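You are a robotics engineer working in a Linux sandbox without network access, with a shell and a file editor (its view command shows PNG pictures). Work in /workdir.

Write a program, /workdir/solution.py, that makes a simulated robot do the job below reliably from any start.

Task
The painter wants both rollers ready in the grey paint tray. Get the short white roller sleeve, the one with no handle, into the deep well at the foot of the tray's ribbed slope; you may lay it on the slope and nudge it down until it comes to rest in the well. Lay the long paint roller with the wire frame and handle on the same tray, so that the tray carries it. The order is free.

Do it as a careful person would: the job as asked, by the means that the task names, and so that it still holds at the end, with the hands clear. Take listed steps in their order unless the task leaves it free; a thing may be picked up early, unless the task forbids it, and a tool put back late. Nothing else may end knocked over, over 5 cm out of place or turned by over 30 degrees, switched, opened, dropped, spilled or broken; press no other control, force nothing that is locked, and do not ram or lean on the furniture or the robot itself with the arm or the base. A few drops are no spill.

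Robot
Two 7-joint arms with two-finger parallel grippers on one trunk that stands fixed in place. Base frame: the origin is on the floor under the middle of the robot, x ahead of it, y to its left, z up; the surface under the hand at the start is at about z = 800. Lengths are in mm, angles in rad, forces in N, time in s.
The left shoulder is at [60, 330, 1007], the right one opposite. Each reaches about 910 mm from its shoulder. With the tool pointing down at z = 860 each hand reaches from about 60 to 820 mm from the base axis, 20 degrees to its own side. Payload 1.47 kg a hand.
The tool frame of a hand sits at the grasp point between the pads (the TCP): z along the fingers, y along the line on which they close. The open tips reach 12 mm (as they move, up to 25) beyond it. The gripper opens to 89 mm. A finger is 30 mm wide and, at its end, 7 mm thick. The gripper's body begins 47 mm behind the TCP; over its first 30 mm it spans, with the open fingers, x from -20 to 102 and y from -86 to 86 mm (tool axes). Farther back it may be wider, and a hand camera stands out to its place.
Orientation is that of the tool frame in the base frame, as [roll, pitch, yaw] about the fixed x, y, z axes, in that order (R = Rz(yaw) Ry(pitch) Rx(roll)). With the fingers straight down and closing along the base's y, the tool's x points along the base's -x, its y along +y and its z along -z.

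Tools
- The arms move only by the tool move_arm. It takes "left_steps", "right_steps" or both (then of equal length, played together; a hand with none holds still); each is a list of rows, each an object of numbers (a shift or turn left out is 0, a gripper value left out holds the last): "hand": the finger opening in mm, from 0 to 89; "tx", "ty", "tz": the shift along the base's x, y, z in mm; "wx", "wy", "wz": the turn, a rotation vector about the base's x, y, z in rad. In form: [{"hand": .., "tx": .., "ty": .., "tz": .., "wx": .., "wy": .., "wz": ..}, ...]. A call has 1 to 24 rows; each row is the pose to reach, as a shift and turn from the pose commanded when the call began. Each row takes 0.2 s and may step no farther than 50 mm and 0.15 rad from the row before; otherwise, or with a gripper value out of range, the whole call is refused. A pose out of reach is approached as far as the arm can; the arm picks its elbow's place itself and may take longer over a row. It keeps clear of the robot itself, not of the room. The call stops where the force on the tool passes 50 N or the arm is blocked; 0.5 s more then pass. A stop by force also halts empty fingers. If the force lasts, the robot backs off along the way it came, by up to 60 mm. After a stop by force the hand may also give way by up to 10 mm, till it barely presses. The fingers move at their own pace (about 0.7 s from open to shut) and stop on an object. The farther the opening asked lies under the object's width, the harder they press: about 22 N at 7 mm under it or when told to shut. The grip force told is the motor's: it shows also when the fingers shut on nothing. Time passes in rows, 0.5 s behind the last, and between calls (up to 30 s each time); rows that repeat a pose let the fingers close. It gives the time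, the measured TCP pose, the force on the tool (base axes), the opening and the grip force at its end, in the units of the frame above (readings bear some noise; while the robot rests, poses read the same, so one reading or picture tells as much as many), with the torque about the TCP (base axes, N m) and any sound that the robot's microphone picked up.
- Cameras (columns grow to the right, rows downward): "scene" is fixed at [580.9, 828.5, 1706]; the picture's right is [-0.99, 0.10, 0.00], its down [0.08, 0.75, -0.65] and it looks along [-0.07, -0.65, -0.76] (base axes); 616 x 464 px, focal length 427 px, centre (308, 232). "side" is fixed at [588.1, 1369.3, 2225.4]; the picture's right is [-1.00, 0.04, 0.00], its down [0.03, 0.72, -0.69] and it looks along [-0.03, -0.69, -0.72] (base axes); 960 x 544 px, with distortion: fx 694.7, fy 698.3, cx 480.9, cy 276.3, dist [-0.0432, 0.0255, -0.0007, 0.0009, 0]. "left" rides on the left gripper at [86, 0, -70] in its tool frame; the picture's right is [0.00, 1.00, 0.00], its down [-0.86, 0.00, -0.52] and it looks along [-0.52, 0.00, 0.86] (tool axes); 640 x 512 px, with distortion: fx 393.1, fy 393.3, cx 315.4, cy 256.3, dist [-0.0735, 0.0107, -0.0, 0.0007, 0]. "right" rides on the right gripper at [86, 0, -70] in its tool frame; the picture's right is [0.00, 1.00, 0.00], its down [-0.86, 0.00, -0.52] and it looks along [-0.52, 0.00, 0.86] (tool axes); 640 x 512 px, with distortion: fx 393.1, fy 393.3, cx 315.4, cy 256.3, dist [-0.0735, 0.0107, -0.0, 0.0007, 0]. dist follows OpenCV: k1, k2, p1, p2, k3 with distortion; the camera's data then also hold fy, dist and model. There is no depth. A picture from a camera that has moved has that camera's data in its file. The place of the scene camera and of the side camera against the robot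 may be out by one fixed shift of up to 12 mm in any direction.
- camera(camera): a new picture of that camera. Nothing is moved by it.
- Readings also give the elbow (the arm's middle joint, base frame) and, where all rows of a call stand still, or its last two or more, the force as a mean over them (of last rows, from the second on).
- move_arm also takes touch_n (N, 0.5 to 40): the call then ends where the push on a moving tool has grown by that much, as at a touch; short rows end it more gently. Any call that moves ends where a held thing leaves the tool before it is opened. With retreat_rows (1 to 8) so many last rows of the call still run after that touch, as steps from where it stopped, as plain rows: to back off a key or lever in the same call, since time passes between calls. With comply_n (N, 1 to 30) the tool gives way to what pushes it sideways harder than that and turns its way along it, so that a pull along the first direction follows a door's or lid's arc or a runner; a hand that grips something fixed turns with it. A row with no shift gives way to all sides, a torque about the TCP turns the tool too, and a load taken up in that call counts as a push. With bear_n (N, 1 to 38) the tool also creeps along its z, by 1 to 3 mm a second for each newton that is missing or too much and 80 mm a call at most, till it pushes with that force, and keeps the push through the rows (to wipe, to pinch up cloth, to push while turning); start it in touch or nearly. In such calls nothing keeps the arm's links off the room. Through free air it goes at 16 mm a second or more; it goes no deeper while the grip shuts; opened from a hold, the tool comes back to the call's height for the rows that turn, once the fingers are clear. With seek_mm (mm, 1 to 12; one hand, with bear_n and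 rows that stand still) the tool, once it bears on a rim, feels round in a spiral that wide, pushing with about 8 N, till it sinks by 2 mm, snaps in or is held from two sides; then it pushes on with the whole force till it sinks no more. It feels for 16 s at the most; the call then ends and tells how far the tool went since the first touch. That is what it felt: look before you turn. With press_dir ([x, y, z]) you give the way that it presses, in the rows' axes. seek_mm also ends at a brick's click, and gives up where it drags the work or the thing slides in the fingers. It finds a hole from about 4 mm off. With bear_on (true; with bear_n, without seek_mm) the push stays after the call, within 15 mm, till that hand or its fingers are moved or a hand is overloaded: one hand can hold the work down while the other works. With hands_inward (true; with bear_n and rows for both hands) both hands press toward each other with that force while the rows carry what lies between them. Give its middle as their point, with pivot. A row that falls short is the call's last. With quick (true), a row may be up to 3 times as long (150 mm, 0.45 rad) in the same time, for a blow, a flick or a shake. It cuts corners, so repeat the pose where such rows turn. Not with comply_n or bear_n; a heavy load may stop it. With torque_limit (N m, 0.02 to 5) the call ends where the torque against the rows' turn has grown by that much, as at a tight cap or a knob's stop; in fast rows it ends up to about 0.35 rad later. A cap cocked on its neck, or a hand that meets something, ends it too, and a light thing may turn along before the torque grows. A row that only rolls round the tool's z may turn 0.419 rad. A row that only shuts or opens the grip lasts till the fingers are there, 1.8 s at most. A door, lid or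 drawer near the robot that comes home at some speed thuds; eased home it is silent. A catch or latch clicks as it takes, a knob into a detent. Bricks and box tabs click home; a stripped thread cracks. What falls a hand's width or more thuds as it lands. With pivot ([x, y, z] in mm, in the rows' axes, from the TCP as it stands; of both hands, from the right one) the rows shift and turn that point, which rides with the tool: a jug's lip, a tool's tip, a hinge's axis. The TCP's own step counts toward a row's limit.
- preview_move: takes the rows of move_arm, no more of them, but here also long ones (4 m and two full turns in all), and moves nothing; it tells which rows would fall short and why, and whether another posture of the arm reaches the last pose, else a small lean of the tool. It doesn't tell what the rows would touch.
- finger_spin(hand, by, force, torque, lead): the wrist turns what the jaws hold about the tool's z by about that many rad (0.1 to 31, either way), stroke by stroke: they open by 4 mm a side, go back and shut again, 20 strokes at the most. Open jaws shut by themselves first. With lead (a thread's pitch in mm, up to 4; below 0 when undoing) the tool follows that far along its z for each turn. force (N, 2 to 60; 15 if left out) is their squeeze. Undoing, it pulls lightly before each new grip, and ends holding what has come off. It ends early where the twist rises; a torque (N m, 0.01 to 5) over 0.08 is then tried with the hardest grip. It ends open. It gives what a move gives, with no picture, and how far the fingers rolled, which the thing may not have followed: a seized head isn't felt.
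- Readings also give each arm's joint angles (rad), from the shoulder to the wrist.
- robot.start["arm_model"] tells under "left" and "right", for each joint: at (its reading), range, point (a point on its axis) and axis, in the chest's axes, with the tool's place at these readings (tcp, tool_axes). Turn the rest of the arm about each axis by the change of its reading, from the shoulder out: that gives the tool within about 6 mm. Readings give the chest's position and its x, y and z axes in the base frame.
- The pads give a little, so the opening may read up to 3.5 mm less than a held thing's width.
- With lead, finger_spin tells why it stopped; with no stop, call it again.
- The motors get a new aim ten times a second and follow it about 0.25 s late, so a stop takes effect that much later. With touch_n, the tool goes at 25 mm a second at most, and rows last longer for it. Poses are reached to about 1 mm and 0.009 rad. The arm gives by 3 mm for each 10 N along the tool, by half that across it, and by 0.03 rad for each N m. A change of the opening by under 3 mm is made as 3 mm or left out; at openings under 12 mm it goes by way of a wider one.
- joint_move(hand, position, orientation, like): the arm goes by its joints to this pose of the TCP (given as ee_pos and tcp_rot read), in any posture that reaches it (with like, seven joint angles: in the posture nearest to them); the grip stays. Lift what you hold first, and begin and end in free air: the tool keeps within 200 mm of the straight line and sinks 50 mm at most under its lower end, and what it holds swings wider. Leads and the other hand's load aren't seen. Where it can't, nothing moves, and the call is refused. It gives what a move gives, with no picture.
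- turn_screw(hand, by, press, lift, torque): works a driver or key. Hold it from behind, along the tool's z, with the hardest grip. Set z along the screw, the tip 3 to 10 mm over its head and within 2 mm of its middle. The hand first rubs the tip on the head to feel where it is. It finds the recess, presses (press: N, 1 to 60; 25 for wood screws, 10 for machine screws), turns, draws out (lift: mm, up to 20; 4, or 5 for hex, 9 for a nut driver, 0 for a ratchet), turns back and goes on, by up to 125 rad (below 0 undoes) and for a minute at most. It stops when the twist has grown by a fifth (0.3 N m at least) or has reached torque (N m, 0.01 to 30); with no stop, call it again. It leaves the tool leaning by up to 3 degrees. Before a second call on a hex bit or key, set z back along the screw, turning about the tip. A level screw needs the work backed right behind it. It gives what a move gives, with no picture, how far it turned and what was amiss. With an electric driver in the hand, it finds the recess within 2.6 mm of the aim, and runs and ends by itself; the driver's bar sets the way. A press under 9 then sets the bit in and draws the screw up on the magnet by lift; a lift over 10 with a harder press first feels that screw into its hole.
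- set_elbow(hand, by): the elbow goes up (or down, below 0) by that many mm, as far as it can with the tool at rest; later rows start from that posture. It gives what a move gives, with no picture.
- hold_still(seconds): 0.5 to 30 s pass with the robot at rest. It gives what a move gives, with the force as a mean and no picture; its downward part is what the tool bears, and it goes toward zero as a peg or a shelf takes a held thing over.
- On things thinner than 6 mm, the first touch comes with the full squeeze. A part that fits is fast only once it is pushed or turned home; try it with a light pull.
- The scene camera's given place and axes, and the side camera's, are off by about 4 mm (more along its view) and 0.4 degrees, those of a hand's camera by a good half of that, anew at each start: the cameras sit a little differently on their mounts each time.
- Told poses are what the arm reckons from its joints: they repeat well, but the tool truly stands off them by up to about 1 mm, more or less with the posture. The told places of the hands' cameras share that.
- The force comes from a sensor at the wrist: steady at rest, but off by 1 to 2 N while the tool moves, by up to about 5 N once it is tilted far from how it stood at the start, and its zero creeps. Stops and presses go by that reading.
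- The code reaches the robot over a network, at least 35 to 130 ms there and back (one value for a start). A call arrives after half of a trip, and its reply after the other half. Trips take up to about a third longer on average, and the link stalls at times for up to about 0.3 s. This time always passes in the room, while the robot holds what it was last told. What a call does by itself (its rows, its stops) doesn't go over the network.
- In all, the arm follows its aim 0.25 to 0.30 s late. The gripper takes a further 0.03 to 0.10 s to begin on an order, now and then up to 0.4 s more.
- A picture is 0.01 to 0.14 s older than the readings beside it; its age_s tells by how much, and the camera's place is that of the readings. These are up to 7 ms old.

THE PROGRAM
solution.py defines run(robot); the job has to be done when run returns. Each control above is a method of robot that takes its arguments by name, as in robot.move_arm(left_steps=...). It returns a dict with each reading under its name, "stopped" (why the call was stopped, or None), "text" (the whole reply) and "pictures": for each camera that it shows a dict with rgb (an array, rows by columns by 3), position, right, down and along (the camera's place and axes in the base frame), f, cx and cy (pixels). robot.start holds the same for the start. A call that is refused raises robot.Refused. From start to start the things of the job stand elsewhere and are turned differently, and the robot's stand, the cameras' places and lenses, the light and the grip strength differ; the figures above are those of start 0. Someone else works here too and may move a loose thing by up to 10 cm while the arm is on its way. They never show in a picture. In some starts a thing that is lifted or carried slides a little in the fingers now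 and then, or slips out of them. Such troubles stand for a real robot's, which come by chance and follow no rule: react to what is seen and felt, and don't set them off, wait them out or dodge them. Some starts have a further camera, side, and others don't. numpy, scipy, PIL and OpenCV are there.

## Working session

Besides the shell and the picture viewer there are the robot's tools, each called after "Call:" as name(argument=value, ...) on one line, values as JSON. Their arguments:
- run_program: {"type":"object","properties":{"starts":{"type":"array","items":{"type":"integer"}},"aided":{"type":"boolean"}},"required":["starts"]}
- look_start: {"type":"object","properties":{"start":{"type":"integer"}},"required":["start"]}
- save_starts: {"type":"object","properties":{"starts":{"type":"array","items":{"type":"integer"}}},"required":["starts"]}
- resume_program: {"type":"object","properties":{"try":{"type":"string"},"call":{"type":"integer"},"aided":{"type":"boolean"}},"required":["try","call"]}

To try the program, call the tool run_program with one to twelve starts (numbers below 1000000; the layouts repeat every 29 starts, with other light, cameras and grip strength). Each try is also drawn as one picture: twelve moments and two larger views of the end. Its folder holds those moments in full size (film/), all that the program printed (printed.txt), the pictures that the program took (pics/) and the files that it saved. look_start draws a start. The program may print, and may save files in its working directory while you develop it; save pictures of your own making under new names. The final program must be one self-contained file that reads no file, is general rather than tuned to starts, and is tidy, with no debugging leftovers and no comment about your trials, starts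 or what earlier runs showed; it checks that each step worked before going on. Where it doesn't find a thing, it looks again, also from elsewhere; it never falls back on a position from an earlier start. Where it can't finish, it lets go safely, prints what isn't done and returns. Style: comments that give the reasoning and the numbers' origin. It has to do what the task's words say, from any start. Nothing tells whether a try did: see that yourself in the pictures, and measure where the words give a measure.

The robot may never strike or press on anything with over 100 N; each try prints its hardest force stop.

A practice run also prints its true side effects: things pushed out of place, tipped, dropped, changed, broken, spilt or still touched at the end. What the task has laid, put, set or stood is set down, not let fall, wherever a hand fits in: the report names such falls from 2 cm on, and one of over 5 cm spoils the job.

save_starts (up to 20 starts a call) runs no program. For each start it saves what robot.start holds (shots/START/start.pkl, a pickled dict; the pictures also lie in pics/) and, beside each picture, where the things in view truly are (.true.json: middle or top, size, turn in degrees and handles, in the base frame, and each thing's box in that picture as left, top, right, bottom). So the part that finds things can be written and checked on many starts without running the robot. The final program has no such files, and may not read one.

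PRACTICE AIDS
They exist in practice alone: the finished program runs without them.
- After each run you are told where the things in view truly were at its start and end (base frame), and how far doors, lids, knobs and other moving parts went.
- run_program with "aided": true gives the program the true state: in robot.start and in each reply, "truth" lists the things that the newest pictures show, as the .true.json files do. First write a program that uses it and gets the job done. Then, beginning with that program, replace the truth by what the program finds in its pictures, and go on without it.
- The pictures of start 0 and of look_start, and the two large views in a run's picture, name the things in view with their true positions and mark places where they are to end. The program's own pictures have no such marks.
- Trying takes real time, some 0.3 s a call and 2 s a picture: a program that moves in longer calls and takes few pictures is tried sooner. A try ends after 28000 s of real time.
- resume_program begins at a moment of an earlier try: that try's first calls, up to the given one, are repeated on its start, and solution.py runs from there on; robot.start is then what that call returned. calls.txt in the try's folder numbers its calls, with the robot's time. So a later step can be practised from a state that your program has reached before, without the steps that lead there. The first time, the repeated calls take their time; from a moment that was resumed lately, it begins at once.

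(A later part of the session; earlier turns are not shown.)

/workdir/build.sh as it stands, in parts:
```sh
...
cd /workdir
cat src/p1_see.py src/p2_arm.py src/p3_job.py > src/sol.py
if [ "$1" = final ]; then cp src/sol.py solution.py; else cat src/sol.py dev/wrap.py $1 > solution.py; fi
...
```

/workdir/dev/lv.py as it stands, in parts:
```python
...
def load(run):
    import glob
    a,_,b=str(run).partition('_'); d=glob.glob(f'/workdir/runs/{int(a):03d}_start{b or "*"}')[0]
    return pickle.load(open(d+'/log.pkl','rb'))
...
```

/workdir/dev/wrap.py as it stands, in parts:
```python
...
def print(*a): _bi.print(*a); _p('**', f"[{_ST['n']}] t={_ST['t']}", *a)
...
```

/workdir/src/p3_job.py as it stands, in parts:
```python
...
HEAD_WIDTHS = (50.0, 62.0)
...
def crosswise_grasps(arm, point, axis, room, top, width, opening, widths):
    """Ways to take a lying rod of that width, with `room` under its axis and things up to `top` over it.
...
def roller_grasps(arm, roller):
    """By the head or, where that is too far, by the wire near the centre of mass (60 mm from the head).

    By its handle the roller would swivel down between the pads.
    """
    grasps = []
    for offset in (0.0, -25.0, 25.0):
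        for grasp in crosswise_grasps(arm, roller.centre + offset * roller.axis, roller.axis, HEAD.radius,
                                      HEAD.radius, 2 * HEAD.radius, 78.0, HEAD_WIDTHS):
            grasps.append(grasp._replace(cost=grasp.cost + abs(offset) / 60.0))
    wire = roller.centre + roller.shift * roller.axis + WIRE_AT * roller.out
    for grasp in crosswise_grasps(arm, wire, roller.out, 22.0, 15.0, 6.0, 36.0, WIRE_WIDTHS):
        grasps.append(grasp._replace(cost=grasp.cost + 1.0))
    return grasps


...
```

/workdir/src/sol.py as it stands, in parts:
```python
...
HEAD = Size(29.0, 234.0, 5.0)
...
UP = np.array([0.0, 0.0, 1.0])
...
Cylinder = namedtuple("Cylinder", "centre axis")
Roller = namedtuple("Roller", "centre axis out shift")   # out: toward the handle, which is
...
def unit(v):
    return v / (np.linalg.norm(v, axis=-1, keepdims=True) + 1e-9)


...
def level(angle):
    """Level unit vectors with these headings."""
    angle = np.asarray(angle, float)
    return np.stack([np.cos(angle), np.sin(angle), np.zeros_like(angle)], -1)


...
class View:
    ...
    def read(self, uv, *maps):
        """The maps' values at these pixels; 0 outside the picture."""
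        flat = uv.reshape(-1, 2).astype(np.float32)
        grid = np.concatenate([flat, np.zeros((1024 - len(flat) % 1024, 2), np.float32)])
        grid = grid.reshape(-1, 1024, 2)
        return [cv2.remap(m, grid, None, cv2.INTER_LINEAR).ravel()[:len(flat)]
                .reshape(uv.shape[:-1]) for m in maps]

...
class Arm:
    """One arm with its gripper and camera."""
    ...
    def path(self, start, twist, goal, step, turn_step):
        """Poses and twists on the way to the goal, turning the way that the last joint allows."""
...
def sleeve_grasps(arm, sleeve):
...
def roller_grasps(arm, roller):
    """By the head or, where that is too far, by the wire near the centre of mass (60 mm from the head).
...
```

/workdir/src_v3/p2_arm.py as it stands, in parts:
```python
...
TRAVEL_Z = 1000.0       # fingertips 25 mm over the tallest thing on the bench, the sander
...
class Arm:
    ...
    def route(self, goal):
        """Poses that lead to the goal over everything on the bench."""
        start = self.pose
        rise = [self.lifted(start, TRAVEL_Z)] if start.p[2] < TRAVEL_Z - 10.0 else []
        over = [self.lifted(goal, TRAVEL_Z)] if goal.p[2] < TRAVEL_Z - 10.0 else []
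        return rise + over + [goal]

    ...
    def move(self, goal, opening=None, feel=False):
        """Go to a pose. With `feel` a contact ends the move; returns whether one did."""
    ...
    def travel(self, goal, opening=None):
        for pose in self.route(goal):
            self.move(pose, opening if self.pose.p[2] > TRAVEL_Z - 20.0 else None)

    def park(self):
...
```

View /tmp/a.png

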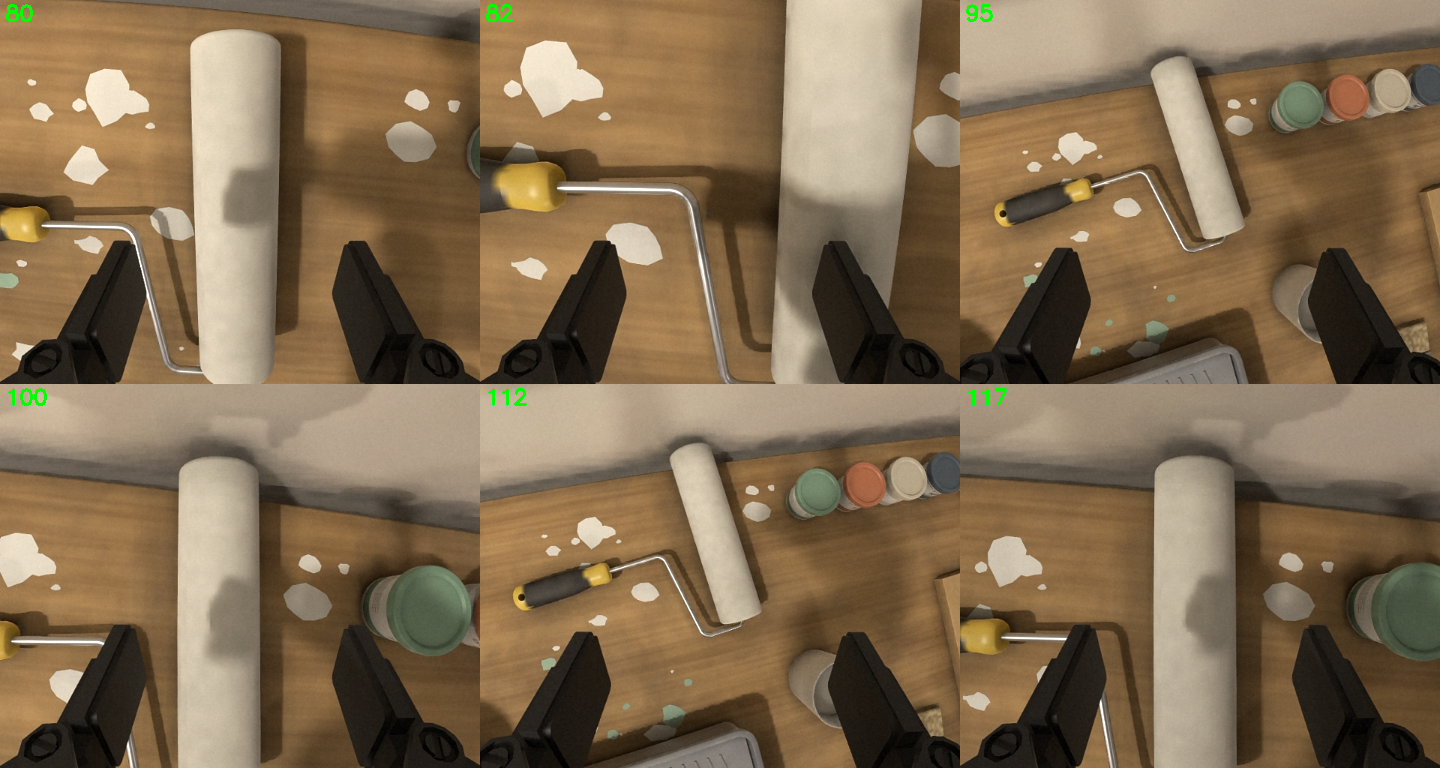

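Call:
run_program(starts=[1012,1013,1014,1015,1016,1017,1018,1019,1020,1021,1022,1023])

```text
start 1012: the program ran to its end; ended at 266 s after 171 calls; force stops 0; side effects: none; picture: runs/017_start1012/film.png
truly, at the start (base frame, mm): roller sleeve middle [653.0, -374.0, 850.0], turned 168.0 degrees; paint tray top [424.0, 472.0, 804.0], turned -87.0 degrees; paint roller middle [791.0, 362.0, 829.0], turned -102.0 degrees; paint tray middle [430.0, 367.0, 832.0], turned -87.0 degrees; primer pot middle [590.0, 87.0, 840.0], turned -90.0 degrees; paint brush middle [388.0, -4.0, 806.0], turned -85.0 degrees; dusting brush middle [388.0, -82.0, 806.0], turned -94.0 degrees; shelf board middle [490.0, -223.0, 809.0], turned -88.0 degrees; tester pot middle [850.0, -28.0, 828.0], turned -98.0 degrees; tester pot middle [850.0, 47.0, 828.0], turned -94.0 degrees; tester pot middle [850.0, -103.0, 828.0], turned -84.0 degrees
truly, at the end (base frame, mm): roller sleeve middle [377.0, 460.0, 824.0], turned 92.0 degrees; paint tray top [425.0, 472.0, 804.0], turned -87.0 degrees; paint roller middle [424.0, 412.0, 882.0], turned -87.0 degrees; paint tray middle [431.0, 367.0, 832.0], turned -87.0 degrees; battery pack middle [430.0, -480.0, 926.0], turned -82.0 degrees; palm sander middle [430.0, -480.0, 851.0], turned -82.0 degrees; shelf board middle [490.0, -223.0, 809.0], turned -88.0 degrees; paint can middle [580.0, 640.0, 864.0], turned -90.0 degrees; dusting brush middle [388.0, -82.0, 806.0], turned -94.0 degrees; sealant gun middle [435.0, -708.0, 817.0], turned 90.0 degrees
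truly, parts that move: sander switch turns from -9 (shut) to 9 (open) degrees: -9 at the start, -9 to -9 on the way, -9 at the end; palm sander pack lock turns from 0 (shut) to 90 (open) degrees: 0 at the start, 0 to 0 on the way, 0 at the end
the right hand lost what it held
the left hand lost what it held
the thing isn't where it was seen
the left hand lost what it held
Both rollers are seen in their places.

start 1013: the program ran to its end; ended at 177 s after 102 calls; force stops 0; side effects: none; picture: runs/017_start1013/film.png
truly, at the start (base frame, mm): roller sleeve middle [649.0, -392.0, 850.0], turned -25.0 degrees; paint tray top [324.0, 279.0, 804.0], turned 7.0 degrees; paint roller middle [773.0, 321.0, 829.0], turned -98.0 degrees; paint tray middle [429.0, 291.0, 832.0], turned 7.0 degrees; paint brush middle [351.0, -51.0, 806.0], turned -85.0 degrees; dusting brush middle [351.0, -129.0, 806.0], turned -94.0 degrees; primer pot middle [553.0, 40.0, 840.0], turned -90.0 degrees; paint can middle [580.0, 640.0, 864.0], turned -90.0 degrees; shelf board middle [453.0, -270.0, 809.0], turned -88.0 degrees
truly, at the end (base frame, mm): roller sleeve middle [309.0, 327.0, 824.0], turned -173.0 degrees; paint tray top [323.0, 278.0, 804.0], turned 7.0 degrees; paint roller middle [379.0, 281.0, 882.0], turned 7.0 degrees; paint tray middle [427.0, 291.0, 833.0], turned 7.0 degrees; battery pack middle [430.0, -480.0, 926.0], turned -82.0 degrees; palm sander pack lock middle [438.0, -533.0, 894.0], turned to 0.0 degrees (shut 0.0, open 90.0); palm sander middle [430.0, -480.0, 851.0], turned -82.0 degrees; sander switch middle [435.0, -516.0, 855.0], turned to -9.0 degrees (shut -9.0, open 9.0); shelf board middle [453.0, -270.0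, 809.0], turned -88.0 degrees; dusting brush middle [351.0, -129.0, 806.0], turned -94.0 degrees; paint can middle [580.0, 640.0, 864.0], turned -90.0 degrees; sealant gun middle [435.0, -708.0, 817.0], turned 90.0 degrees
truly, parts that move: palm sander pack lock turns from 0 (shut) to 90 (open) degrees: 0 at the start, 0 to 0 on the way, 0 at the end; sander switch turns from -9 (shut) to 9 (open) degrees: -9 at the start, -9 to -9 on the way, -9 at the end
Both rollers are seen in their places.

start 1014: the program ran to its end; ended at 168 s after 101 calls; force stops 0; side effects: none; picture: runs/017_start1014/film.png
truly, at the start (base frame, mm): roller sleeve middle [693.0, -440.0, 850.0], turned 83.0 degrees; paint tray top [385.0, 297.0, 804.0], turned 1.0 degrees; paint roller middle [830.0, 330.0, 829.0], turned -82.0 degrees; paint tray middle [490.0, 299.0, 832.0], turned 1.0 degrees; paint brush middle [416.0, -51.0, 806.0], turned -85.0 degrees; dusting brush middle [416.0, -129.0, 806.0], turned -94.0 degrees; primer pot middle [618.0, 40.0, 840.0], turned -90.0 degrees; shelf board middle [518.0, -270.0, 809.0], turned -88.0 degrees
truly, at the end (base frame, mm): roller sleeve middle [388.0, 342.0, 824.0], turned 0.0 degrees; paint tray top [385.0, 297.0, 804.0], turned 1.0 degrees; paint roller middle [441.0, 292.0, 882.0], turned 1.0 degrees; paint tray middle [491.0, 299.0, 833.0], turned 1.0 degrees; battery pack middle [480.0, -480.0, 926.0], turned -82.0 degrees; palm sander pack lock middle [488.0, -533.0, 894.0], turned to 0.0 degrees (shut 0.0, open 90.0); palm sander middle [480.0, -480.0, 851.0], turned -82.0 degrees; shelf board middle [518.0, -270.0, 809.0], turned -88.0 degrees; dusting brush middle [416.0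, -129.0, 806.0], turned -94.0 degrees; sealant gun middle [485.0, -708.0, 817.0], turned 90.0 degrees
truly, parts that move: palm sander pack lock turns from 0 (shut) to 90 (open) degrees: 0 at the start, 0 to 0 on the way, 0 at the end; sealant gun trigger turns from 0 (shut) to 20 (open) degrees: -0 at the start, -0 to -0 on the way, -0 at the end; sander switch turns from -9 (shut) to 9 (open) degrees: -9 at the start, -9 to -9 on the way, -9 at the end
Both rollers are seen in their places.

start 1015: the program ran to its end; ended at 169 s after 101 calls; force stops 0; side effects: none; picture: runs/017_start1015/film.png
truly, at the start (base frame, mm): roller sleeve middle [638.0, -399.0, 850.0], turned -119.0 degrees; paint tray top [457.0, 307.0, 804.0], turned 98.0 degrees; paint roller middle [793.0, 304.0, 829.0], turned -1.0 degrees; paint tray middle [443.0, 411.0, 832.0], turned 98.0 degrees; paint brush middle [388.0, -42.0, 806.0], turned -85.0 degrees; dusting brush middle [388.0, -120.0, 806.0], turned -94.0 degrees; shelf board middle [490.0, -261.0, 809.0], turned -88.0 degrees; primer pot middle [590.0, 49.0, 840.0], turned -90.0 degrees; battery pack middle [430.0, -430.0, 926.0], turned -82.0 degrees; palm sander middle [430.0, -430.0, 851.0], turned -82.0 degrees; palm sander pack lock middle [438.0, -483.0, 894.0], turned to 0.0 degrees (shut 0.0, open 90.0)
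truly, at the end (base frame, mm): roller sleeve middle [409.0, 305.0, 824.0], turned -82.0 degrees; paint tray top [458.0, 307.0, 804.0], turned 98.0 degrees; paint roller middle [456.0, 361.0, 882.0], turned 98.0 degrees; paint tray middle [444.0, 411.0, 832.0], turned 98.0 degrees; battery pack middle [430.0, -430.0, 926.0], turned -82.0 degrees; palm sander pack lock middle [438.0, -483.0, 894.0], turned to 0.0 degrees (shut 0.0, open 90.0); palm sander middle [430.0, -430.0, 851.0], turned -82.0 degrees; shelf board middle [490.0, -261.0, 809.0], turned -88.0 degrees; sealant gun middle [435.0, -658.0, 817.0], turned 90.0 degrees; dusting brush middle [388.0, -120.0, 806.0], turned -94.0 degrees
truly, parts that move: palm sander pack lock turns from 0 (shut) to 90 (open) degrees: 0 at the start, 0 to 0 on the way, 0 at the end; sander switch turns from -9 (shut) to 9 (open) degrees: -9 at the start, -9 to -9 on the way, -9 at the end; sealant gun trigger turns from 0 (shut) to 20 (open) degrees: -0 at the start, -0 to -0 on the way, -0 at the end
Both rollers are seen in their places.

start 1016: the program ran to its end; ended at 158 s after 98 calls; force stops 0; side effects: none; picture: runs/017_start1016/film.png
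truly, at the start (base frame, mm): roller sleeve middle [683.0, -295.0, 850.0], turned -13.0 degrees; paint tray top [424.0, 534.0, 804.0], turned -87.0 degrees; paint roller middle [784.0, 341.0, 829.0], turned -94.0 degrees; paint tray middle [430.0, 429.0, 832.0], turned -87.0 degrees; dusting brush middle [388.0, -20.0, 806.0], turned -94.0 degrees; paint brush middle [388.0, 58.0, 806.0], turned -85.0 degrees; primer pot middle [590.0, 149.0, 840.0], turned -90.0 degrees; shelf board middle [490.0, -161.0, 809.0], turned -88.0 degrees; paint can middle [580.0, 690.0, 864.0], turned -90.0 degrees
truly, at the end (base frame, mm): roller sleeve middle [385.0, 528.0, 824.0], turned -87.0 degrees; paint tray top [424.0, 535.0, 804.0], turned -87.0 degrees; paint roller middle [421.0, 482.0, 882.0], turned -87.0 degrees; paint tray middle [430.0, 429.0, 832.0], turned -87.0 degrees; battery pack middle [430.0, -430.0, 926.0], turned -82.0 degrees; palm sander middle [430.0, -430.0, 851.0], turned -82.0 degrees; shelf board middle [490.0, -161.0, 809.0], turned -88.0 degrees; sealant gun middle [435.0, -658.0, 817.0], turned 90.0 degrees; primer pot middle [590.0, 149.0, 840.0], turned -90.0 degrees
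truly, parts that move: sander switch turns from -9 (shut) to 9 (open) degrees: -9 at the start, -9 to -9 on the way, -9 at the end; palm sander pack lock turns from 0 (shut) to 90 (open) degrees: 0 at the start, 0 to 0 on the way, 0 at the end; brushes drawer slides from 0 (shut) to 320 (open) mm: 0 at the start, 0 to 0 on the way, 0 at the end
Both rollers are seen in their places.

start 1017: the program ran to its end; ended at 153 s after 97 calls; force stops 0; side effects: none; picture: runs/017_start1017/film.png
truly, at the start (base frame, mm): roller sleeve middle [631.0, -385.0, 850.0], turned 80.0 degrees; paint tray top [361.0, 451.0, 804.0], turned -98.0 degrees; paint roller middle [750.0, 356.0, 829.0], turned -85.0 degrees; paint tray middle [347.0, 346.0, 832.0], turned -98.0 degrees; dusting brush middle [388.0, -73.0, 806.0], turned -94.0 degrees; paint brush middle [388.0, 5.0, 806.0], turned -85.0 degrees; shelf board middle [490.0, -214.0, 809.0], turned -88.0 degrees; primer pot middle [590.0, 96.0, 840.0], turned -90.0 degrees; paint can middle [580.0, 640.0, 864.0], turned -90.0 degrees; battery pack middle [430.0, -480.0, 926.0], turned -82.0 degrees; tester pot middle [850.0, -19.0, 828.0], turned -98.0 degrees; tester pot middle [850.0, -94.0, 828.0], turned -84.0 degrees
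truly, at the end (base frame, mm): roller sleeve middle [314.0, 453.0, 824.0], turned 82.0 degrees; paint tray top [364.0, 451.0, 804.0], turned -98.0 degrees; paint roller middle [348.0, 401.0, 882.0], turned -98.0 degrees; paint tray middle [349.0, 347.0, 833.0], turned -98.0 degrees; battery pack middle [430.0, -480.0, 926.0], turned -82.0 degrees; palm sander middle [430.0, -480.0, 851.0], turned -82.0 degrees; shelf board middle [490.0, -214.0, 809.0], turned -88.0 degrees; paint can middle [580.0, 640.0, 864.0], turned -90.0 degrees; sealant gun middle [435.0, -708.0, 817.0], turned 90.0 degrees; primer pot middle [590.0, 96.0, 840.0], turned -90.0 degrees; dusting brush middle [388.0, -73.0, 806.0], turned -94.0 degrees
truly, parts that move: sander switch turns from -9 (shut) to 9 (open) degrees: -9 at the start, -9 to -9 on the way, -9 at the end; palm sander pack lock turns from 0 (shut) to 90 (open) degrees: 0 at the start, 0 to 0 on the way, 0 at the end
Both rollers are seen in their places.

start 1018: the program ran to its end; ended at 201 s after 116 calls; force stops 0; side effects: none; picture: runs/017_start1018/film.png
truly, at the start (base frame, mm): roller sleeve middle [717.0, -313.0, 850.0], turned -102.0 degrees; paint tray top [424.0, 540.0, 804.0], turned -87.0 degrees; paint roller middle [737.0, 438.0, 829.0], turned -90.0 degrees; paint tray middle [430.0, 435.0, 832.0], turned -87.0 degrees; dusting brush middle [388.0, -14.0, 806.0], turned -94.0 degrees; paint brush middle [388.0, 64.0, 806.0], turned -85.0 degrees; shelf board middle [490.0, -155.0, 809.0], turned -88.0 degrees; primer pot middle [590.0, 155.0, 840.0], turned -90.0 degrees; battery pack middle [430.0, -430.0, 926.0], turned -82.0 degrees
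truly, at the end (base frame, mm): roller sleeve middle [377.0, 536.0, 824.0], turned -87.0 degrees; paint tray top [424.0, 540.0, 804.0], turned -87.0 degrees; paint roller middle [423.0, 487.0, 882.0], turned -86.0 degrees; paint tray middle [430.0, 435.0, 833.0], turned -87.0 degrees; battery pack middle [430.0, -430.0, 926.0], turned -82.0 degrees; palm sander pack lock middle [438.0, -483.0, 894.0], turned to 0.0 degrees (shut 0.0, open 90.0); palm sander middle [430.0, -430.0, 851.0], turned -82.0 degrees; shelf board middle [490.0, -155.0, 809.0], turned -88.0 degrees; sealant gun middle [435.0, -658.0, 817.0], turned 90.0 degrees; primer pot middle [590.0, 155.0, 840.0], turned -90.0 degrees
truly, parts that move: palm sander pack lock turns from 0 (shut) to 90 (open) degrees: 0 at the start, 0 to 0 on the way, 0 at the end; sander switch turns from -9 (shut) to 9 (open) degrees: -9 at the start, -9 to -9 on the way, -9 at the end
the left hand lost what it held
Both rollers are seen in their places.

start 1019: the program ran to its end; ended at 175 s after 113 calls; force stops 0; side effects: none; picture: runs/017_start1019/film.png
truly, at the start (base frame, mm): roller sleeve middle [642.0, -399.0, 850.0], turned -86.0 degrees; paint tray top [342.0, 456.0, 804.0], turned -85.0 degrees; paint roller middle [703.0, 334.0, 829.0], turned -94.0 degrees; paint tray middle [351.0, 351.0, 832.0], turned -85.0 degrees; paint brush middle [338.0, -51.0, 806.0], turned -85.0 degrees; dusting brush middle [338.0, -129.0, 806.0], turned -94.0 degrees; primer pot middle [540.0, 40.0, 840.0], turned -90.0 degrees; shelf board middle [440.0, -270.0, 809.0], turned -88.0 degrees; paint can middle [580.0, 640.0, 864.0], turned -90.0 degrees
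truly, at the end (base frame, mm): roller sleeve middle [300.0, 448.0, 824.0], turned -85.0 degrees; paint tray top [343.0, 456.0, 804.0], turned -85.0 degrees; paint roller middle [343.0, 401.0, 882.0], turned -85.0 degrees; paint tray middle [352.0, 351.0, 832.0], turned -85.0 degrees; battery pack middle [430.0, -480.0, 926.0], turned -82.0 degrees; palm sander middle [430.0, -480.0, 851.0], turned -82.0 degrees; shelf board middle [440.0, -270.0, 809.0], turned -88.0 degrees; dusting brush middle [338.0, -129.0, 806.0], turned -94.0 degrees; paint can middle [580.0, 640.0, 864.0], turned -90.0 degrees; sealant gun middle [435.0, -708.0, 817.0], turned 90.0 degrees
truly, parts that move: sander switch turns from -9 (shut) to 9 (open) degrees: -9 at the start, -9 to -9 on the way, -9 at the end; palm sander pack lock turns from 0 (shut) to 90 (open) degrees: 0 at the start, 0 to 0 on the way, 0 at the end
the thing isn't where it was seen
Both rollers are seen in their places.

start 1020: the program ran to its end; ended at 176 s after 103 calls; force stops 0; side effects: none; picture: runs/017_start1020/film.png
truly, at the start (base frame, mm): roller sleeve middle [647.0, -499.0, 850.0], turned 72.0 degrees; paint tray top [506.0, 253.0, 804.0], turned -180.0 degrees; paint roller middle [757.0, 211.0, 829.0], turned -81.0 degrees; paint tray middle [401.0, 253.0, 832.0], turned -180.0 degrees; paint brush middle [388.0, -109.0, 806.0], turned -85.0 degrees; dusting brush middle [388.0, -187.0, 806.0], turned -94.0 degrees; primer pot middle [590.0, -18.0, 840.0], turned -90.0 degrees; shelf board middle [490.0, -328.0, 809.0], turned -88.0 degrees; battery pack middle [430.0, -480.0, 926.0], turned -82.0 degrees
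truly, at the end (base frame, mm): roller sleeve middle [501.0, 301.0, 824.0], turned 0.0 degrees; paint tray top [507.0, 254.0, 804.0], turned -180.0 degrees; paint roller middle [453.0, 259.0, 882.0], turned 180.0 degrees; paint tray middle [402.0, 253.0, 832.0], turned -180.0 degrees; battery pack middle [430.0, -480.0, 926.0], turned -82.0 degrees; palm sander middle [430.0, -480.0, 851.0], turned -82.0 degrees; shelf board middle [490.0, -328.0, 809.0], turned -88.0 degrees; dusting brush middle [388.0, -187.0, 806.0], turned -94.0 degrees; paint brush middle [388.0, -109.0, 806.0], turned -85.0 degrees; paint can middle [580.0, 640.0, 864.0], turned -90.0 degrees; sealant gun middle [435.0, -708.0, 817.0], turned 90.0 degrees
truly, parts that move: sander switch turns from -9 (shut) to 9 (open) degrees: -9 at the start, -9 to -9 on the way, -9 at the end; sealant gun trigger turns from 0 (shut) to 20 (open) degrees: -0 at the start, -0 to -0 on the way, -0 at the end; palm sander pack lock turns from 0 (shut) to 90 (open) degrees: 0 at the start, 0 to 0 on the way, 0 at the end
Both rollers are seen in their places.

start 1021: the program ran to its end; ended at 226 s after 136 calls; force stops 0; side effects: none; picture: runs/017_start1021/film.png
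truly, at the start (base frame, mm): roller sleeve middle [690.0, -487.0, 850.0], turned 73.0 degrees; paint tray top [338.0, 324.0, 804.0], turned 14.0 degrees; paint roller middle [800.0, 246.0, 829.0], turned -85.0 degrees; paint tray middle [440.0, 350.0, 832.0], turned 14.0 degrees; paint brush middle [438.0, -105.0, 806.0], turned -85.0 degrees; dusting brush middle [438.0, -183.0, 806.0], turned -94.0 degrees; paint can middle [630.0, 640.0, 864.0], turned -90.0 degrees; shelf board middle [540.0, -324.0, 809.0], turned -88.0 degrees; primer pot middle [640.0, -14.0, 840.0], turned -90.0 degrees; battery pack middle [480.0, -480.0, 926.0], turned -82.0 degrees; palm sander middle [480.0, -480.0, 851.0], turned -82.0 degrees
truly, at the end (base frame, mm): roller sleeve middle [333.0, 364.0, 824.0], turned 15.0 degrees; paint tray top [340.0, 324.0, 804.0], turned 14.0 degrees; paint roller middle [394.0, 333.0, 882.0], turned 15.0 degrees; paint tray middle [442.0, 350.0, 832.0], turned 14.0 degrees; battery pack middle [480.0, -480.0, 926.0], turned -82.0 degrees; palm sander pack lock middle [488.0, -533.0, 894.0], turned to 0.0 degrees (shut 0.0, open 90.0); palm sander middle [480.0, -480.0, 851.0], turned -82.0 degrees; shelf board middle [540.0, -324.0, 809.0], turned -88.0 degrees; dusting brush middle [438.0, -183.0, 806.0], turned -94.0 degrees; paint brush middle [438.0, -105.0, 806.0], turned -85.0 degrees; sealant gun middle [485.0, -708.0, 817.0], turned 90.0 degrees
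truly, parts that move: palm sander pack lock turns from 0 (shut) to 90 (open) degrees: 0 at the start, 0 to 0 on the way, 0 at the end; sealant gun trigger turns from 0 (shut) to 20 (open) degrees: -0 at the start, -0 to -0 on the way, -0 at the end; sander switch turns from -9 (shut) to 9 (open) degrees: -9 at the start, -9 to -9 on the way, -9 at the end
the left hand lost what it held
the thing isn't where it was seen
Both rollers are seen in their places.

start 1022: the program ran to its end; ended at 182 s after 103 calls; force stops 0; side effects: none; picture: runs/017_start1022/film.png
truly, at the start (base frame, mm): roller sleeve middle [663.0, -386.0, 850.0], turned -68.0 degrees; paint tray top [335.0, 179.0, 804.0], turned 86.0 degrees; paint roller middle [723.0, 324.0, 829.0], turned -59.0 degrees; paint tray middle [342.0, 284.0, 832.0], turned 86.0 degrees; dusting brush middle [364.0, -129.0, 806.0], turned -94.0 degrees; paint brush middle [364.0, -51.0, 806.0], turned -85.0 degrees; shelf board middle [466.0, -270.0, 809.0], turned -88.0 degrees; primer pot middle [566.0, 40.0, 840.0], turned -90.0 degrees; battery pack middle [430.0, -480.0, 926.0], turned -82.0 degrees
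truly, at the end (base frame, mm): roller sleeve middle [284.0, 191.0, 824.0], turned -94.0 degrees; paint tray top [337.0, 179.0, 804.0], turned 86.0 degrees; paint roller middle [341.0, 236.0, 882.0], turned 86.0 degrees; paint tray middle [344.0, 284.0, 832.0], turned 86.0 degrees; battery pack middle [430.0, -480.0, 926.0], turned -82.0 degrees; palm sander pack lock middle [438.0, -533.0, 894.0], turned to 0.0 degrees (shut 0.0, open 90.0); palm sander middle [430.0, -480.0, 851.0], turned -82.0 degrees; sander switch middle [435.0, -515.0, 855.0], turned to -9.0 degrees (shut -9.0, open 9.0); shelf board middle [466.0, -270.0, 809.0], turned -88.0 degrees; dusting brush middle [364.0, -129.0, 806.0], turned -94.0 degrees; paint can middle [580.0, 640.0, 864.0], turned -90.0 degrees; sealant gun middle [435.0, -708.0, 817.0], turned 90.0 degrees
truly, parts that move: palm sander pack lock turns from 0 (shut) to 90 (open) degrees: 0 at the start, 0 to 0 on the way, 0 at the end; sander switch turns from -9 (shut) to 9 (open) degrees: -9 at the start, -9 to -9 on the way, -9 at the end
Both rollers are seen in their places.

start 1023: the program ran to its end; ended at 184 s after 114 calls; force stops 0; side effects: none; picture: runs/017_start1023/film.png
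truly, at the start (base frame, mm): roller sleeve middle [740.0, -418.0, 850.0], turned 163.0 degrees; paint tray top [451.0, 439.0, 804.0], turned -84.0 degrees; paint roller middle [863.0, 325.0, 829.0], turned -86.0 degrees; paint tray middle [462.0, 334.0, 832.0], turned -84.0 degrees; dusting brush middle [438.0, -92.0, 806.0], turned -94.0 degrees; paint brush middle [438.0, -14.0, 806.0], turned -85.0 degrees; shelf board middle [540.0, -233.0, 809.0], turned -88.0 degrees; primer pot middle [640.0, 77.0, 840.0], turned -90.0 degrees; battery pack middle [480.0, -480.0, 926.0], turned -82.0 degrees; palm sander middle [480.0, -480.0, 851.0], turned -82.0 degrees
truly, at the end (base frame, mm): roller sleeve middle [406.0, 431.0, 824.0], turned 95.0 degrees; paint tray top [452.0, 439.0, 804.0], turned -84.0 degrees; paint roller middle [453.0, 386.0, 882.0], turned -84.0 degrees; paint tray middle [463.0, 334.0, 832.0], turned -84.0 degrees; battery pack middle [480.0, -480.0, 926.0], turned -82.0 degrees; palm sander pack lock middle [488.0, -533.0, 894.0], turned to 0.0 degrees (shut 0.0, open 90.0); palm sander middle [480.0, -480.0, 851.0], turned -82.0 degrees; sander switch middle [485.0, -515.0, 855.0], turned to -9.0 degrees (shut -9.0, open 9.0); shelf board middle [540.0, -233.0, 809.0], turned -88.0 degrees; dusting brush middle [438.0, -92.0, 806.0], turned -94.0 degrees; sealant gun middle [485.0, -708.0, 817.0], turned 90.0 degrees
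truly, parts that move: palm sander pack lock turns from 0 (shut) to 90 (open) degrees: 0 at the start, 0 to 0 on the way, 0 at the end; sander switch turns from -9 (shut) to 9 (open) degrees: -9 at the start, -9 to -9 on the way, -9 at the end
the thing isn't where it was seen
Both rollers are seen in their places.
```

```bash
cd /workdir && ls shots | head -40 | tr '\n' ' '; cat > dev/e10.py <<'E'
import sys,glob,json,pickle; sys.path.insert(0,'/workdir/src')
from sol import *
class R: pass
lay={}
for d in glob.glob('/workdir/shots/*'):
    s=int(d.split('/')[-1])
    if s%29 in lay: continue
    T={}
    for f in glob.glob(d+'/pics/*.true.json')+glob.glob(d+'/*.true.json'):
        j=json.load(open(f)); j=j if isinstance(j,list) else j.get('things',j)
        for t in j:
            if 'centre' in t: T[t['name']]=t
    if 'paint roller' in T and 'roller sleeve' in T and 'paint tray' in T: lay[s%29]=(T,d)
print(len(lay))
r=R(); r.start=pickle.load(open(lay[0][1]+'/start.pkl','rb'))
L,Rr=Arm(r,'left'),Arm(r,'right')
for k in sorted(lay):
    T=lay[k][0]; t=T['paint roller']; yaw=np.radians(t['yaw']); c=np.array(t['centre'],float)
    no=[];n=0; nos=[]
    for rad,a in [(0,0)]+list(product((50,100),np.arange(0,6.28,0.524))):
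        sh=rad*level(a)
        head=c+120*level(yaw)+sh; ax=level(yaw+np.pi/2)
        if max(head[0]+117*abs(ax[0])+29*abs(ax[1]), head[0]-272*np.cos(yaw))>1030: continue
        ro=Roller(head,ax,unit(-level(yaw)-0.06*UP),0.0); n+=1
        if not roller_grasps(L,ro): no.append(np.round(head[:2]).astype(int).tolist())
        sl=Cylinder(np.array(T['roller sleeve']['centre'],float)+sh,UP)
        if not sleeve_grasps(Rr,sl): nos.append(np.round(sl.centre[:2]).astype(int).tolist())
    if no or nos: print(k,t['centre'],t['yaw'],n,'roller none:',no,'sleeve none:',nos)
E
python3 dev/e10.py
```

```text
0 1 10 11 12 13 14 15 16 17 18 19 2 20 21 22 23 24 25 26 27 28 29 3 30 31 32 33 34 35 36 37 38 39 4 5 6 7 8 9 29
6 [800.0, 246.0, 829.0] -85.0 25 roller none: [[910, 126], [897, 77]] sleeve none: []
22 [805.0, 120.0, 829.0] -106.0 25 roller none: [[872, 5], [859, -45]] sleeve none: []
```

```bash
cd /workdir && for d in 016_start1000 016_start1004 017_start1012 017_start1018 017_start1021; do echo -n "$d "; awk '{printf "%s", substr($4,1,1)}' runs/$d/calls.txt; echo; done
```

```text
016_start1000 jjmcmcmcmcmcpmmcmcmmmjmmmmmmmmmmpmcmmmmmjmmcmcmcmcmcmcmcmcmcpmmcmcmmmmmmmpmmcmmmmmjmmcmcmcmcmcmcmcmj
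016_start1004 jjmcmcmcmcmcpmmcmcmmmmjjmcmcmcmcpmmcmcmmmmmmmmmmmmpmcmmmmmjmmcmcmcmcmcmcmcmcmcmcpmmcmcmjmcmcmcmcmcpmmcmcmmmmjmcmcmcmcmcpmmcmcmmmmmmmpmmcmmmmmjmmcmcmcmcmcmcmcmj
017_start1012 jjmcmcmcmcmcpmmcmcmmmjmmjmcmcmcmcpmmcmcmmmmmmmmmmmmmpmcmmmmmjmmcmcmcmcmcmcmcmcmcpmmcmcmmmmjmcmcmcmcpmmcmcmjmcmcmcmcpmmcmcmmmmjmcmcmcmcpmmcmcmmmmpmmcmmmmmjmmcmcmcmcmcmcmcmj
017_start1018 jjmcmcmcmcmcpmmcmcmmmjmmmmmmmmmmpmcmmmmmjmmcmcmcmcmcmcmcmcmcpmmcmcmmmmjmcmcmcmcpmmcmcmmmmpmmcmmmmmjmmcmcmcmcmcmcmcmj
017_start1021 jjmcmcmcmcmcpmmcmcmmmjmmmmmmmmmmmpmcmmmmmjmmcmcmcmcmcmcmcmcmcpmmcmcmmmmjmcmcmcmcpmmcmcmjmcmcmcmcpmmcmcmmmmmmmpmmcmmmmmjmmcmcmcmcmcmcmcmj
```

View /workdir/runs/017_start1012/film.png

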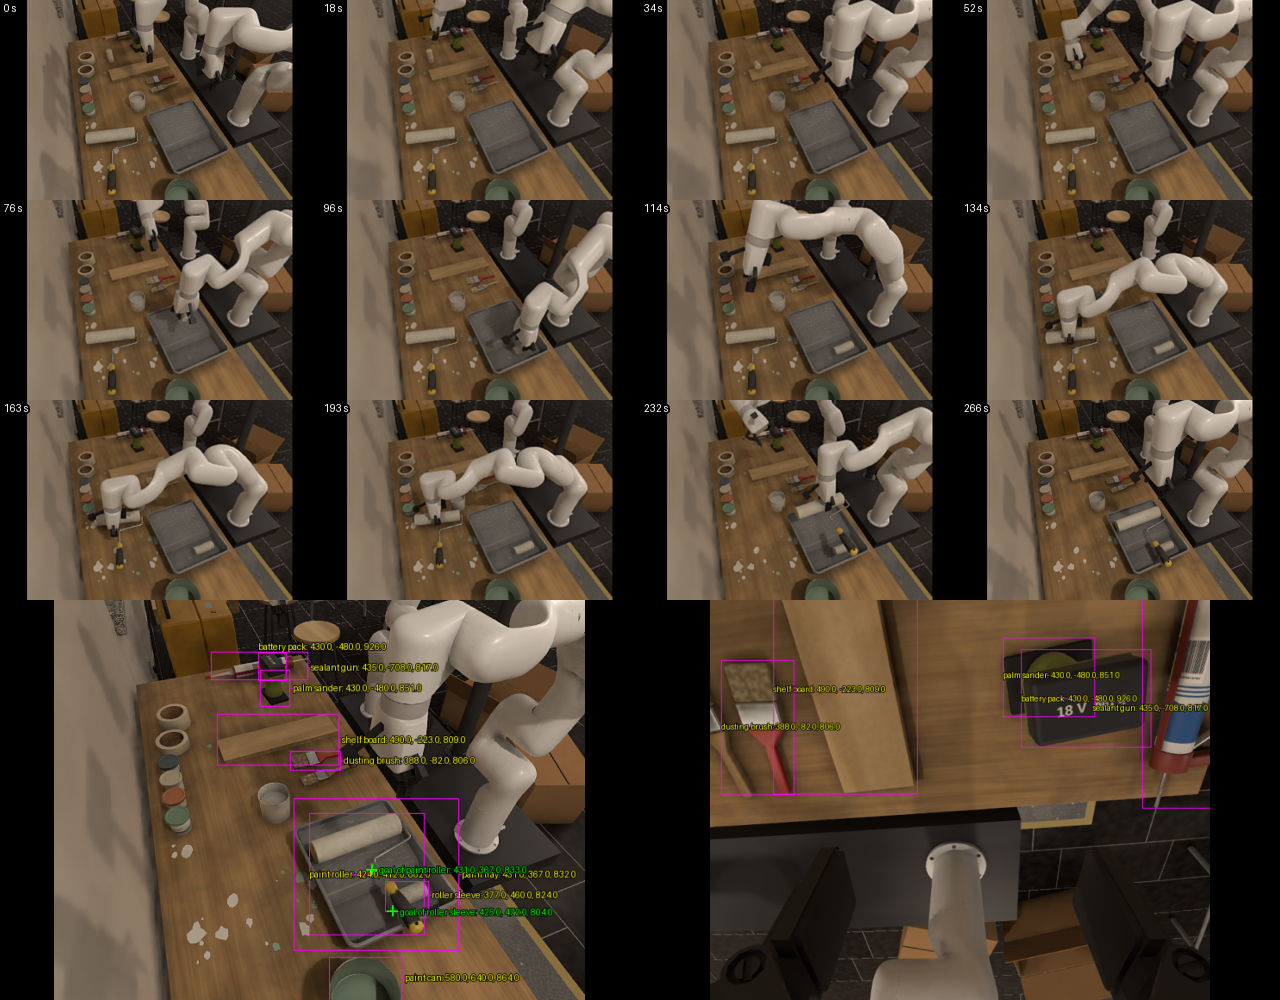

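```bash
cd /workdir && rm -rf src_v3 && cp -r src src_v3 && python3 - <<'E'
p='src/p3_job.py'; s=open(p).read()
def rep(a,b):
    global s
    assert s.count(a)==1,(a,s.count(a)); s=s.replace(a,b)
rep('''    for offset in (0.0, -25.0, 25.0):
        for grasp in crosswise_grasps(arm, roller.centre + offset * roller.axis, roller.axis, HEAD.radius,
                                      HEAD.radius, 2 * HEAD.radius, 78.0, HEAD_WIDTHS):
            grasps.append(grasp._replace(cost=grasp.cost + abs(offset) / 60.0))
''','''    for offset in (0.0, -25.0, 25.0, -55.0, 55.0):
        for grasp in crosswise_grasps(arm, roller.centre + offset * roller.axis, roller.axis, HEAD.radius,
                                      HEAD.radius, 2 * HEAD.radius, 78.0, HEAD_WIDTHS):
            # Far off the middle the head may droop: that is for a roller at the limit of reach.
            grasps.append(grasp._replace(cost=grasp.cost + (offset / 31.0) ** 4))
''')
open(p,'w').write(s)
p='src/p2_arm.py'; s=open(p).read()
rep('''        for pose in self.route(goal):
            self.move(pose, opening if self.pose.p[2] > TRAVEL_Z - 20.0 else None)
''','''        """Follow the route. Empty fingers take the opening once they are clear of the bench's things."""
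        for pose in self.route(goal):
            self.move(pose, opening if self.pose.p[2] > TRAVEL_Z - 20.0 and not self.load else None)
''')
open(p,'w').write(s)
E
cat > /tmp/x.py <<'E'
_rg = roller_grasps
def roller_grasps(arm, roller):
    return [g for g in _rg(arm, roller) if g.cost > 9 and (g.pose.p - roller.centre)[0] < 0 and g.pose.R[2, 2] > -0.92]
E
./build.sh /tmp/x.py; python3 dev/e10.py
```

```text
29
```

Call:
run_program(starts=[6,22,8], aided=true)

```text
start 6: the program ran to its end; ended at 177 s after 101 calls; force stops 0; side effects: none; picture: runs/018_start6/film.png
truly, at the start (base frame, mm): roller sleeve middle [690.0, -487.0, 850.0], turned 73.0 degrees; paint tray top [338.0, 324.0, 804.0], turned 14.0 degrees; paint roller middle [800.0, 246.0, 829.0], turned -85.0 degrees; paint tray middle [440.0, 350.0, 832.0], turned 14.0 degrees; paint brush middle [438.0, -105.0, 806.0], turned -85.0 degrees; dusting brush middle [438.0, -183.0, 806.0], turned -94.0 degrees; primer pot middle [640.0, -14.0, 840.0], turned -90.0 degrees; shelf board middle [540.0, -324.0, 809.0], turned -88.0 degrees
truly, at the end (base frame, mm): roller sleeve middle [325.0, 367.0, 824.0], turned 15.0 degrees; paint tray top [341.0, 323.0, 804.0], turned 14.0 degrees; paint roller middle [394.0, 331.0, 882.0], turned 15.0 degrees; paint tray middle [443.0, 350.0, 832.0], turned 14.0 degrees; battery pack middle [480.0, -480.0, 926.0], turned -82.0 degrees; palm sander middle [480.0, -480.0, 851.0], turned -82.0 degrees; shelf board middle [540.0, -324.0, 809.0], turned -88.0 degrees; dusting brush middle [438.0, -183.0, 806.0], turned -94.0 degrees; paint brush middle [438.0, -105.0, 806.0], turned -85.0 degrees; sealant gun middle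 [485.0, -708.0, 817.0], turned 90.0 degrees
truly, parts that move: sealant gun trigger turns from 0 (shut) to 20 (open) degrees: -0 at the start, -0 to -0 on the way, -0 at the end; palm sander pack lock turns from 0 (shut) to 90 (open) degrees: 0 at the start, 0 to 0 on the way, 0 at the end; sander switch turns from -9 (shut) to 9 (open) degrees: -9 at the start, -9 to -9 on the way, -9 at the end
Both rollers are seen in their places.

start 22: the program ran to its end; ended at 177 s after 102 calls; force stops 0; side effects: none; picture: runs/018_start22/film.png
truly, at the start (base frame, mm): roller sleeve middle [656.0, -519.0, 850.0], turned -176.0 degrees; paint tray top [281.0, 268.0, 804.0], turned -3.0 degrees; paint roller middle [805.0, 120.0, 829.0], turned -106.0 degrees; paint tray middle [386.0, 262.0, 832.0], turned -3.0 degrees; paint brush middle [388.0, -157.0, 806.0], turned -85.0 degrees; dusting brush middle [388.0, -235.0, 806.0], turned -94.0 degrees; primer pot middle [590.0, -66.0, 840.0], turned -90.0 degrees; shelf board middle [490.0, -376.0, 809.0], turned -88.0 degrees; battery pack middle [430.0, -530.0, 926.0], turned -82.0 degrees; palm sander middle [430.0, -530.0, 851.0], turned -82.0 degrees
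truly, at the end (base frame, mm): roller sleeve middle [292.0, 312.0, 824.0], turned 177.0 degrees; paint tray top [283.0, 267.0, 804.0], turned -3.0 degrees; paint roller middle [335.0, 257.0, 882.0], turned -3.0 degrees; paint tray middle [389.0, 261.0, 832.0], turned -3.0 degrees; battery pack middle [430.0, -530.0, 926.0], turned -82.0 degrees; palm sander pack lock middle [438.0, -583.0, 894.0], turned to 0.0 degrees (shut 0.0, open 90.0); palm sander middle [430.0, -530.0, 851.0], turned -82.0 degrees; shelf board middle [490.0, -376.0, 809.0], turned -88.0 degrees; sander switch middle [435.0, -566.0, 855.0], turned to -9.0 degrees (shut -9.0, open 9.0); dusting brush middle [388.0, -235.0, 806.0], turned -94.0 degrees; paint brush middle [388.0, -157.0, 806.0], turned -85.0 degrees; paint can middle [580.0, 590.0, 864.0], turned -90.0 degrees
truly, parts that move: palm sander pack lock turns from 0 (shut) to 90 (open) degrees: 0 at the start, 0 to 0 on the way, 0 at the end; sander switch turns from -9 (shut) to 9 (open) degrees: -9 at the start, -9 to -9 on the way, -9 at the end; sealant gun trigger turns from 0 (shut) to 20 (open) degrees: -0 at the start, -0 to -0 on the way, -0 at the end
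Both rollers are seen in their places.

start 8: the program ran to its end; ended at 155 s after 97 calls; force stops 0; side effects: none; picture: runs/018_start8/film.png
truly, at the start (base frame, mm): roller sleeve middle [740.0, -418.0, 850.0], turned 163.0 degrees; paint tray top [451.0, 439.0, 804.0], turned -84.0 degrees; paint roller middle [863.0, 325.0, 829.0], turned -86.0 degrees; paint tray middle [462.0, 334.0, 832.0], turned -84.0 degrees; paint brush middle [438.0, -14.0, 806.0], turned -85.0 degrees; dusting brush middle [438.0, -92.0, 806.0], turned -94.0 degrees; primer pot middle [640.0, 77.0, 840.0], turned -90.0 degrees; shelf board middle [540.0, -233.0, 809.0], turned -88.0 degrees; paint can middle [630.0, 640.0, 864.0], turned -90.0 degrees
truly, at the end (base frame, mm): roller sleeve middle [404.0, 430.0, 824.0], turned 95.0 degrees; paint tray top [453.0, 439.0, 804.0], turned -84.0 degrees; paint roller middle [454.0, 384.0, 882.0], turned -84.0 degrees; paint tray middle [464.0, 334.0, 832.0], turned -84.0 degrees; battery pack middle [480.0, -480.0, 926.0], turned -82.0 degrees; palm sander middle [480.0, -480.0, 851.0], turned -82.0 degrees; shelf board middle [540.0, -233.0, 809.0], turned -88.0 degrees; dusting brush middle [438.0, -92.0, 806.0], turned -94.0 degrees; sealant gun middle [485.0, -708.0, 817.0], turned 90.0 degrees
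truly, parts that move: sander switch turns from -9 (shut) to 9 (open) degrees: -9 at the start, -9 to -9 on the way, -9 at the end
Both rollers are seen in their places.
```

```bash
cd /workdir && for d in runs/018*; do echo == $d; grep -E "choose|lay |STOP|\*\*|roller\[[0-9]+,[0-9]+,9" $d/dev.txt | cut -c1-160; done
```

```text
== runs/018_start22
  choose [13] right(0.00,([658,-519,886],z[0.0,-0.0,-1.0]x[0.95,-0.3,0.0]),74.00)
   [39] t=73.0 STOP  row 8 (left hand): the force on the tool changed  [287.7, 293.5, 833.0] [555.4, -113.3, 1139.0] 32.5 88.8
  lay [41] ([288,293,831],z[0.0,0.01,-1.0]x[-0.06,-1.0,-0.01]) dz 2.5
  choose [62] left(10.55,([721,17,833],z[0.44,-0.13,-0.89]x[0.85,-0.25,0.46]),78.00)
   V19 [79] t=140.0 truth sleeve[291,313,824]y177t90 roller[335,257,987]y-3t6 tray[387,262,833]y-3t0
   [82] t=147.3 STOP  row 9 (left hand): the force on the tool changed  [452.1, 199.0, 874.0] [556.7, -113.5, 1138.9] 57.7 88.8
  lay [84] ([453,199,875],z[-0.06,0.47,-0.88]x[0.1,0.88,0.46]) dz -0.9
** [102] t=176.5 Both rollers are seen in their places.
== runs/018_start6
  choose [13] right(0.00,([690,-488,886],z[0.0,0.0,-1.0]x[0.97,-0.24,0.0]),74.00)
   [39] t=75.5 STOP  row 8 (left hand): the force on the tool changed  [334.7, 350.4, 831.4] [609.3, -24.8, 1138.6] 32.6 88.8
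  lay [41] ([335,350,831],z[0.0,-0.0,-1.0]x[0.25,-0.97,0.0]) dz 0.7
  choose [62] left(10.56,([758,120,834],z[0.46,0.04,-0.89]x[0.89,0.08,0.46]),78.00)
   V19 [78] t=139.1 truth sleeve[324,367,824]y15t90 roller[393,330,986]y15t6 tray[442,350,833]y14t0
   [81] t=146.6 STOP  row 8 (left hand): the force on the tool changed  [522.9, 310.4, 874.7] [292.4, -34.2, 1139.1] 57.7 88.8
  lay [83] ([523,310,875],z[-0.21,0.43,-0.88]x[-0.17,0.87,0.47]) dz -0.6
** [101] t=177.3 Both rollers are seen in their places.
== runs/018_start8
  choose [13] right(0.12,([738,-420,885],z[0.12,-0.01,-0.99]x[0.98,-0.13,0.12]),74.00)
   [38] t=68.5 STOP  row 9 (left hand): the force on the tool changed  [423.4, 432.9, 829.1] [632.7, -36.2, 1139.0] 32.3 88.8
  lay [40] ([424,433,831],z[-0.0,-0.0,-1.0]x[0.99,0.11,-0.0]) dz -1.6
  choose [61] left(10.39,([819,203,834],z[0.46,0.03,-0.89]x[0.89,0.06,0.46]),78.00)
   V19 [74] t=122.2 truth sleeve[404,430,824]y95t90 roller[453,384,987]y-84t6 tray[463,334,833]y-84t0
   [77] t=129.2 STOP  row 8 (left hand): the force on the tool changed  [414.2, 259.6, 874.4] [633.2, -37.3, 1139.1] 57.8 88.8
  lay [79] ([414,260,875],z[0.45,0.13,-0.88]x[0.89,0.05,0.46]) dz -0.9
** [97] t=155.3 Both rollers are seen in their places.
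```

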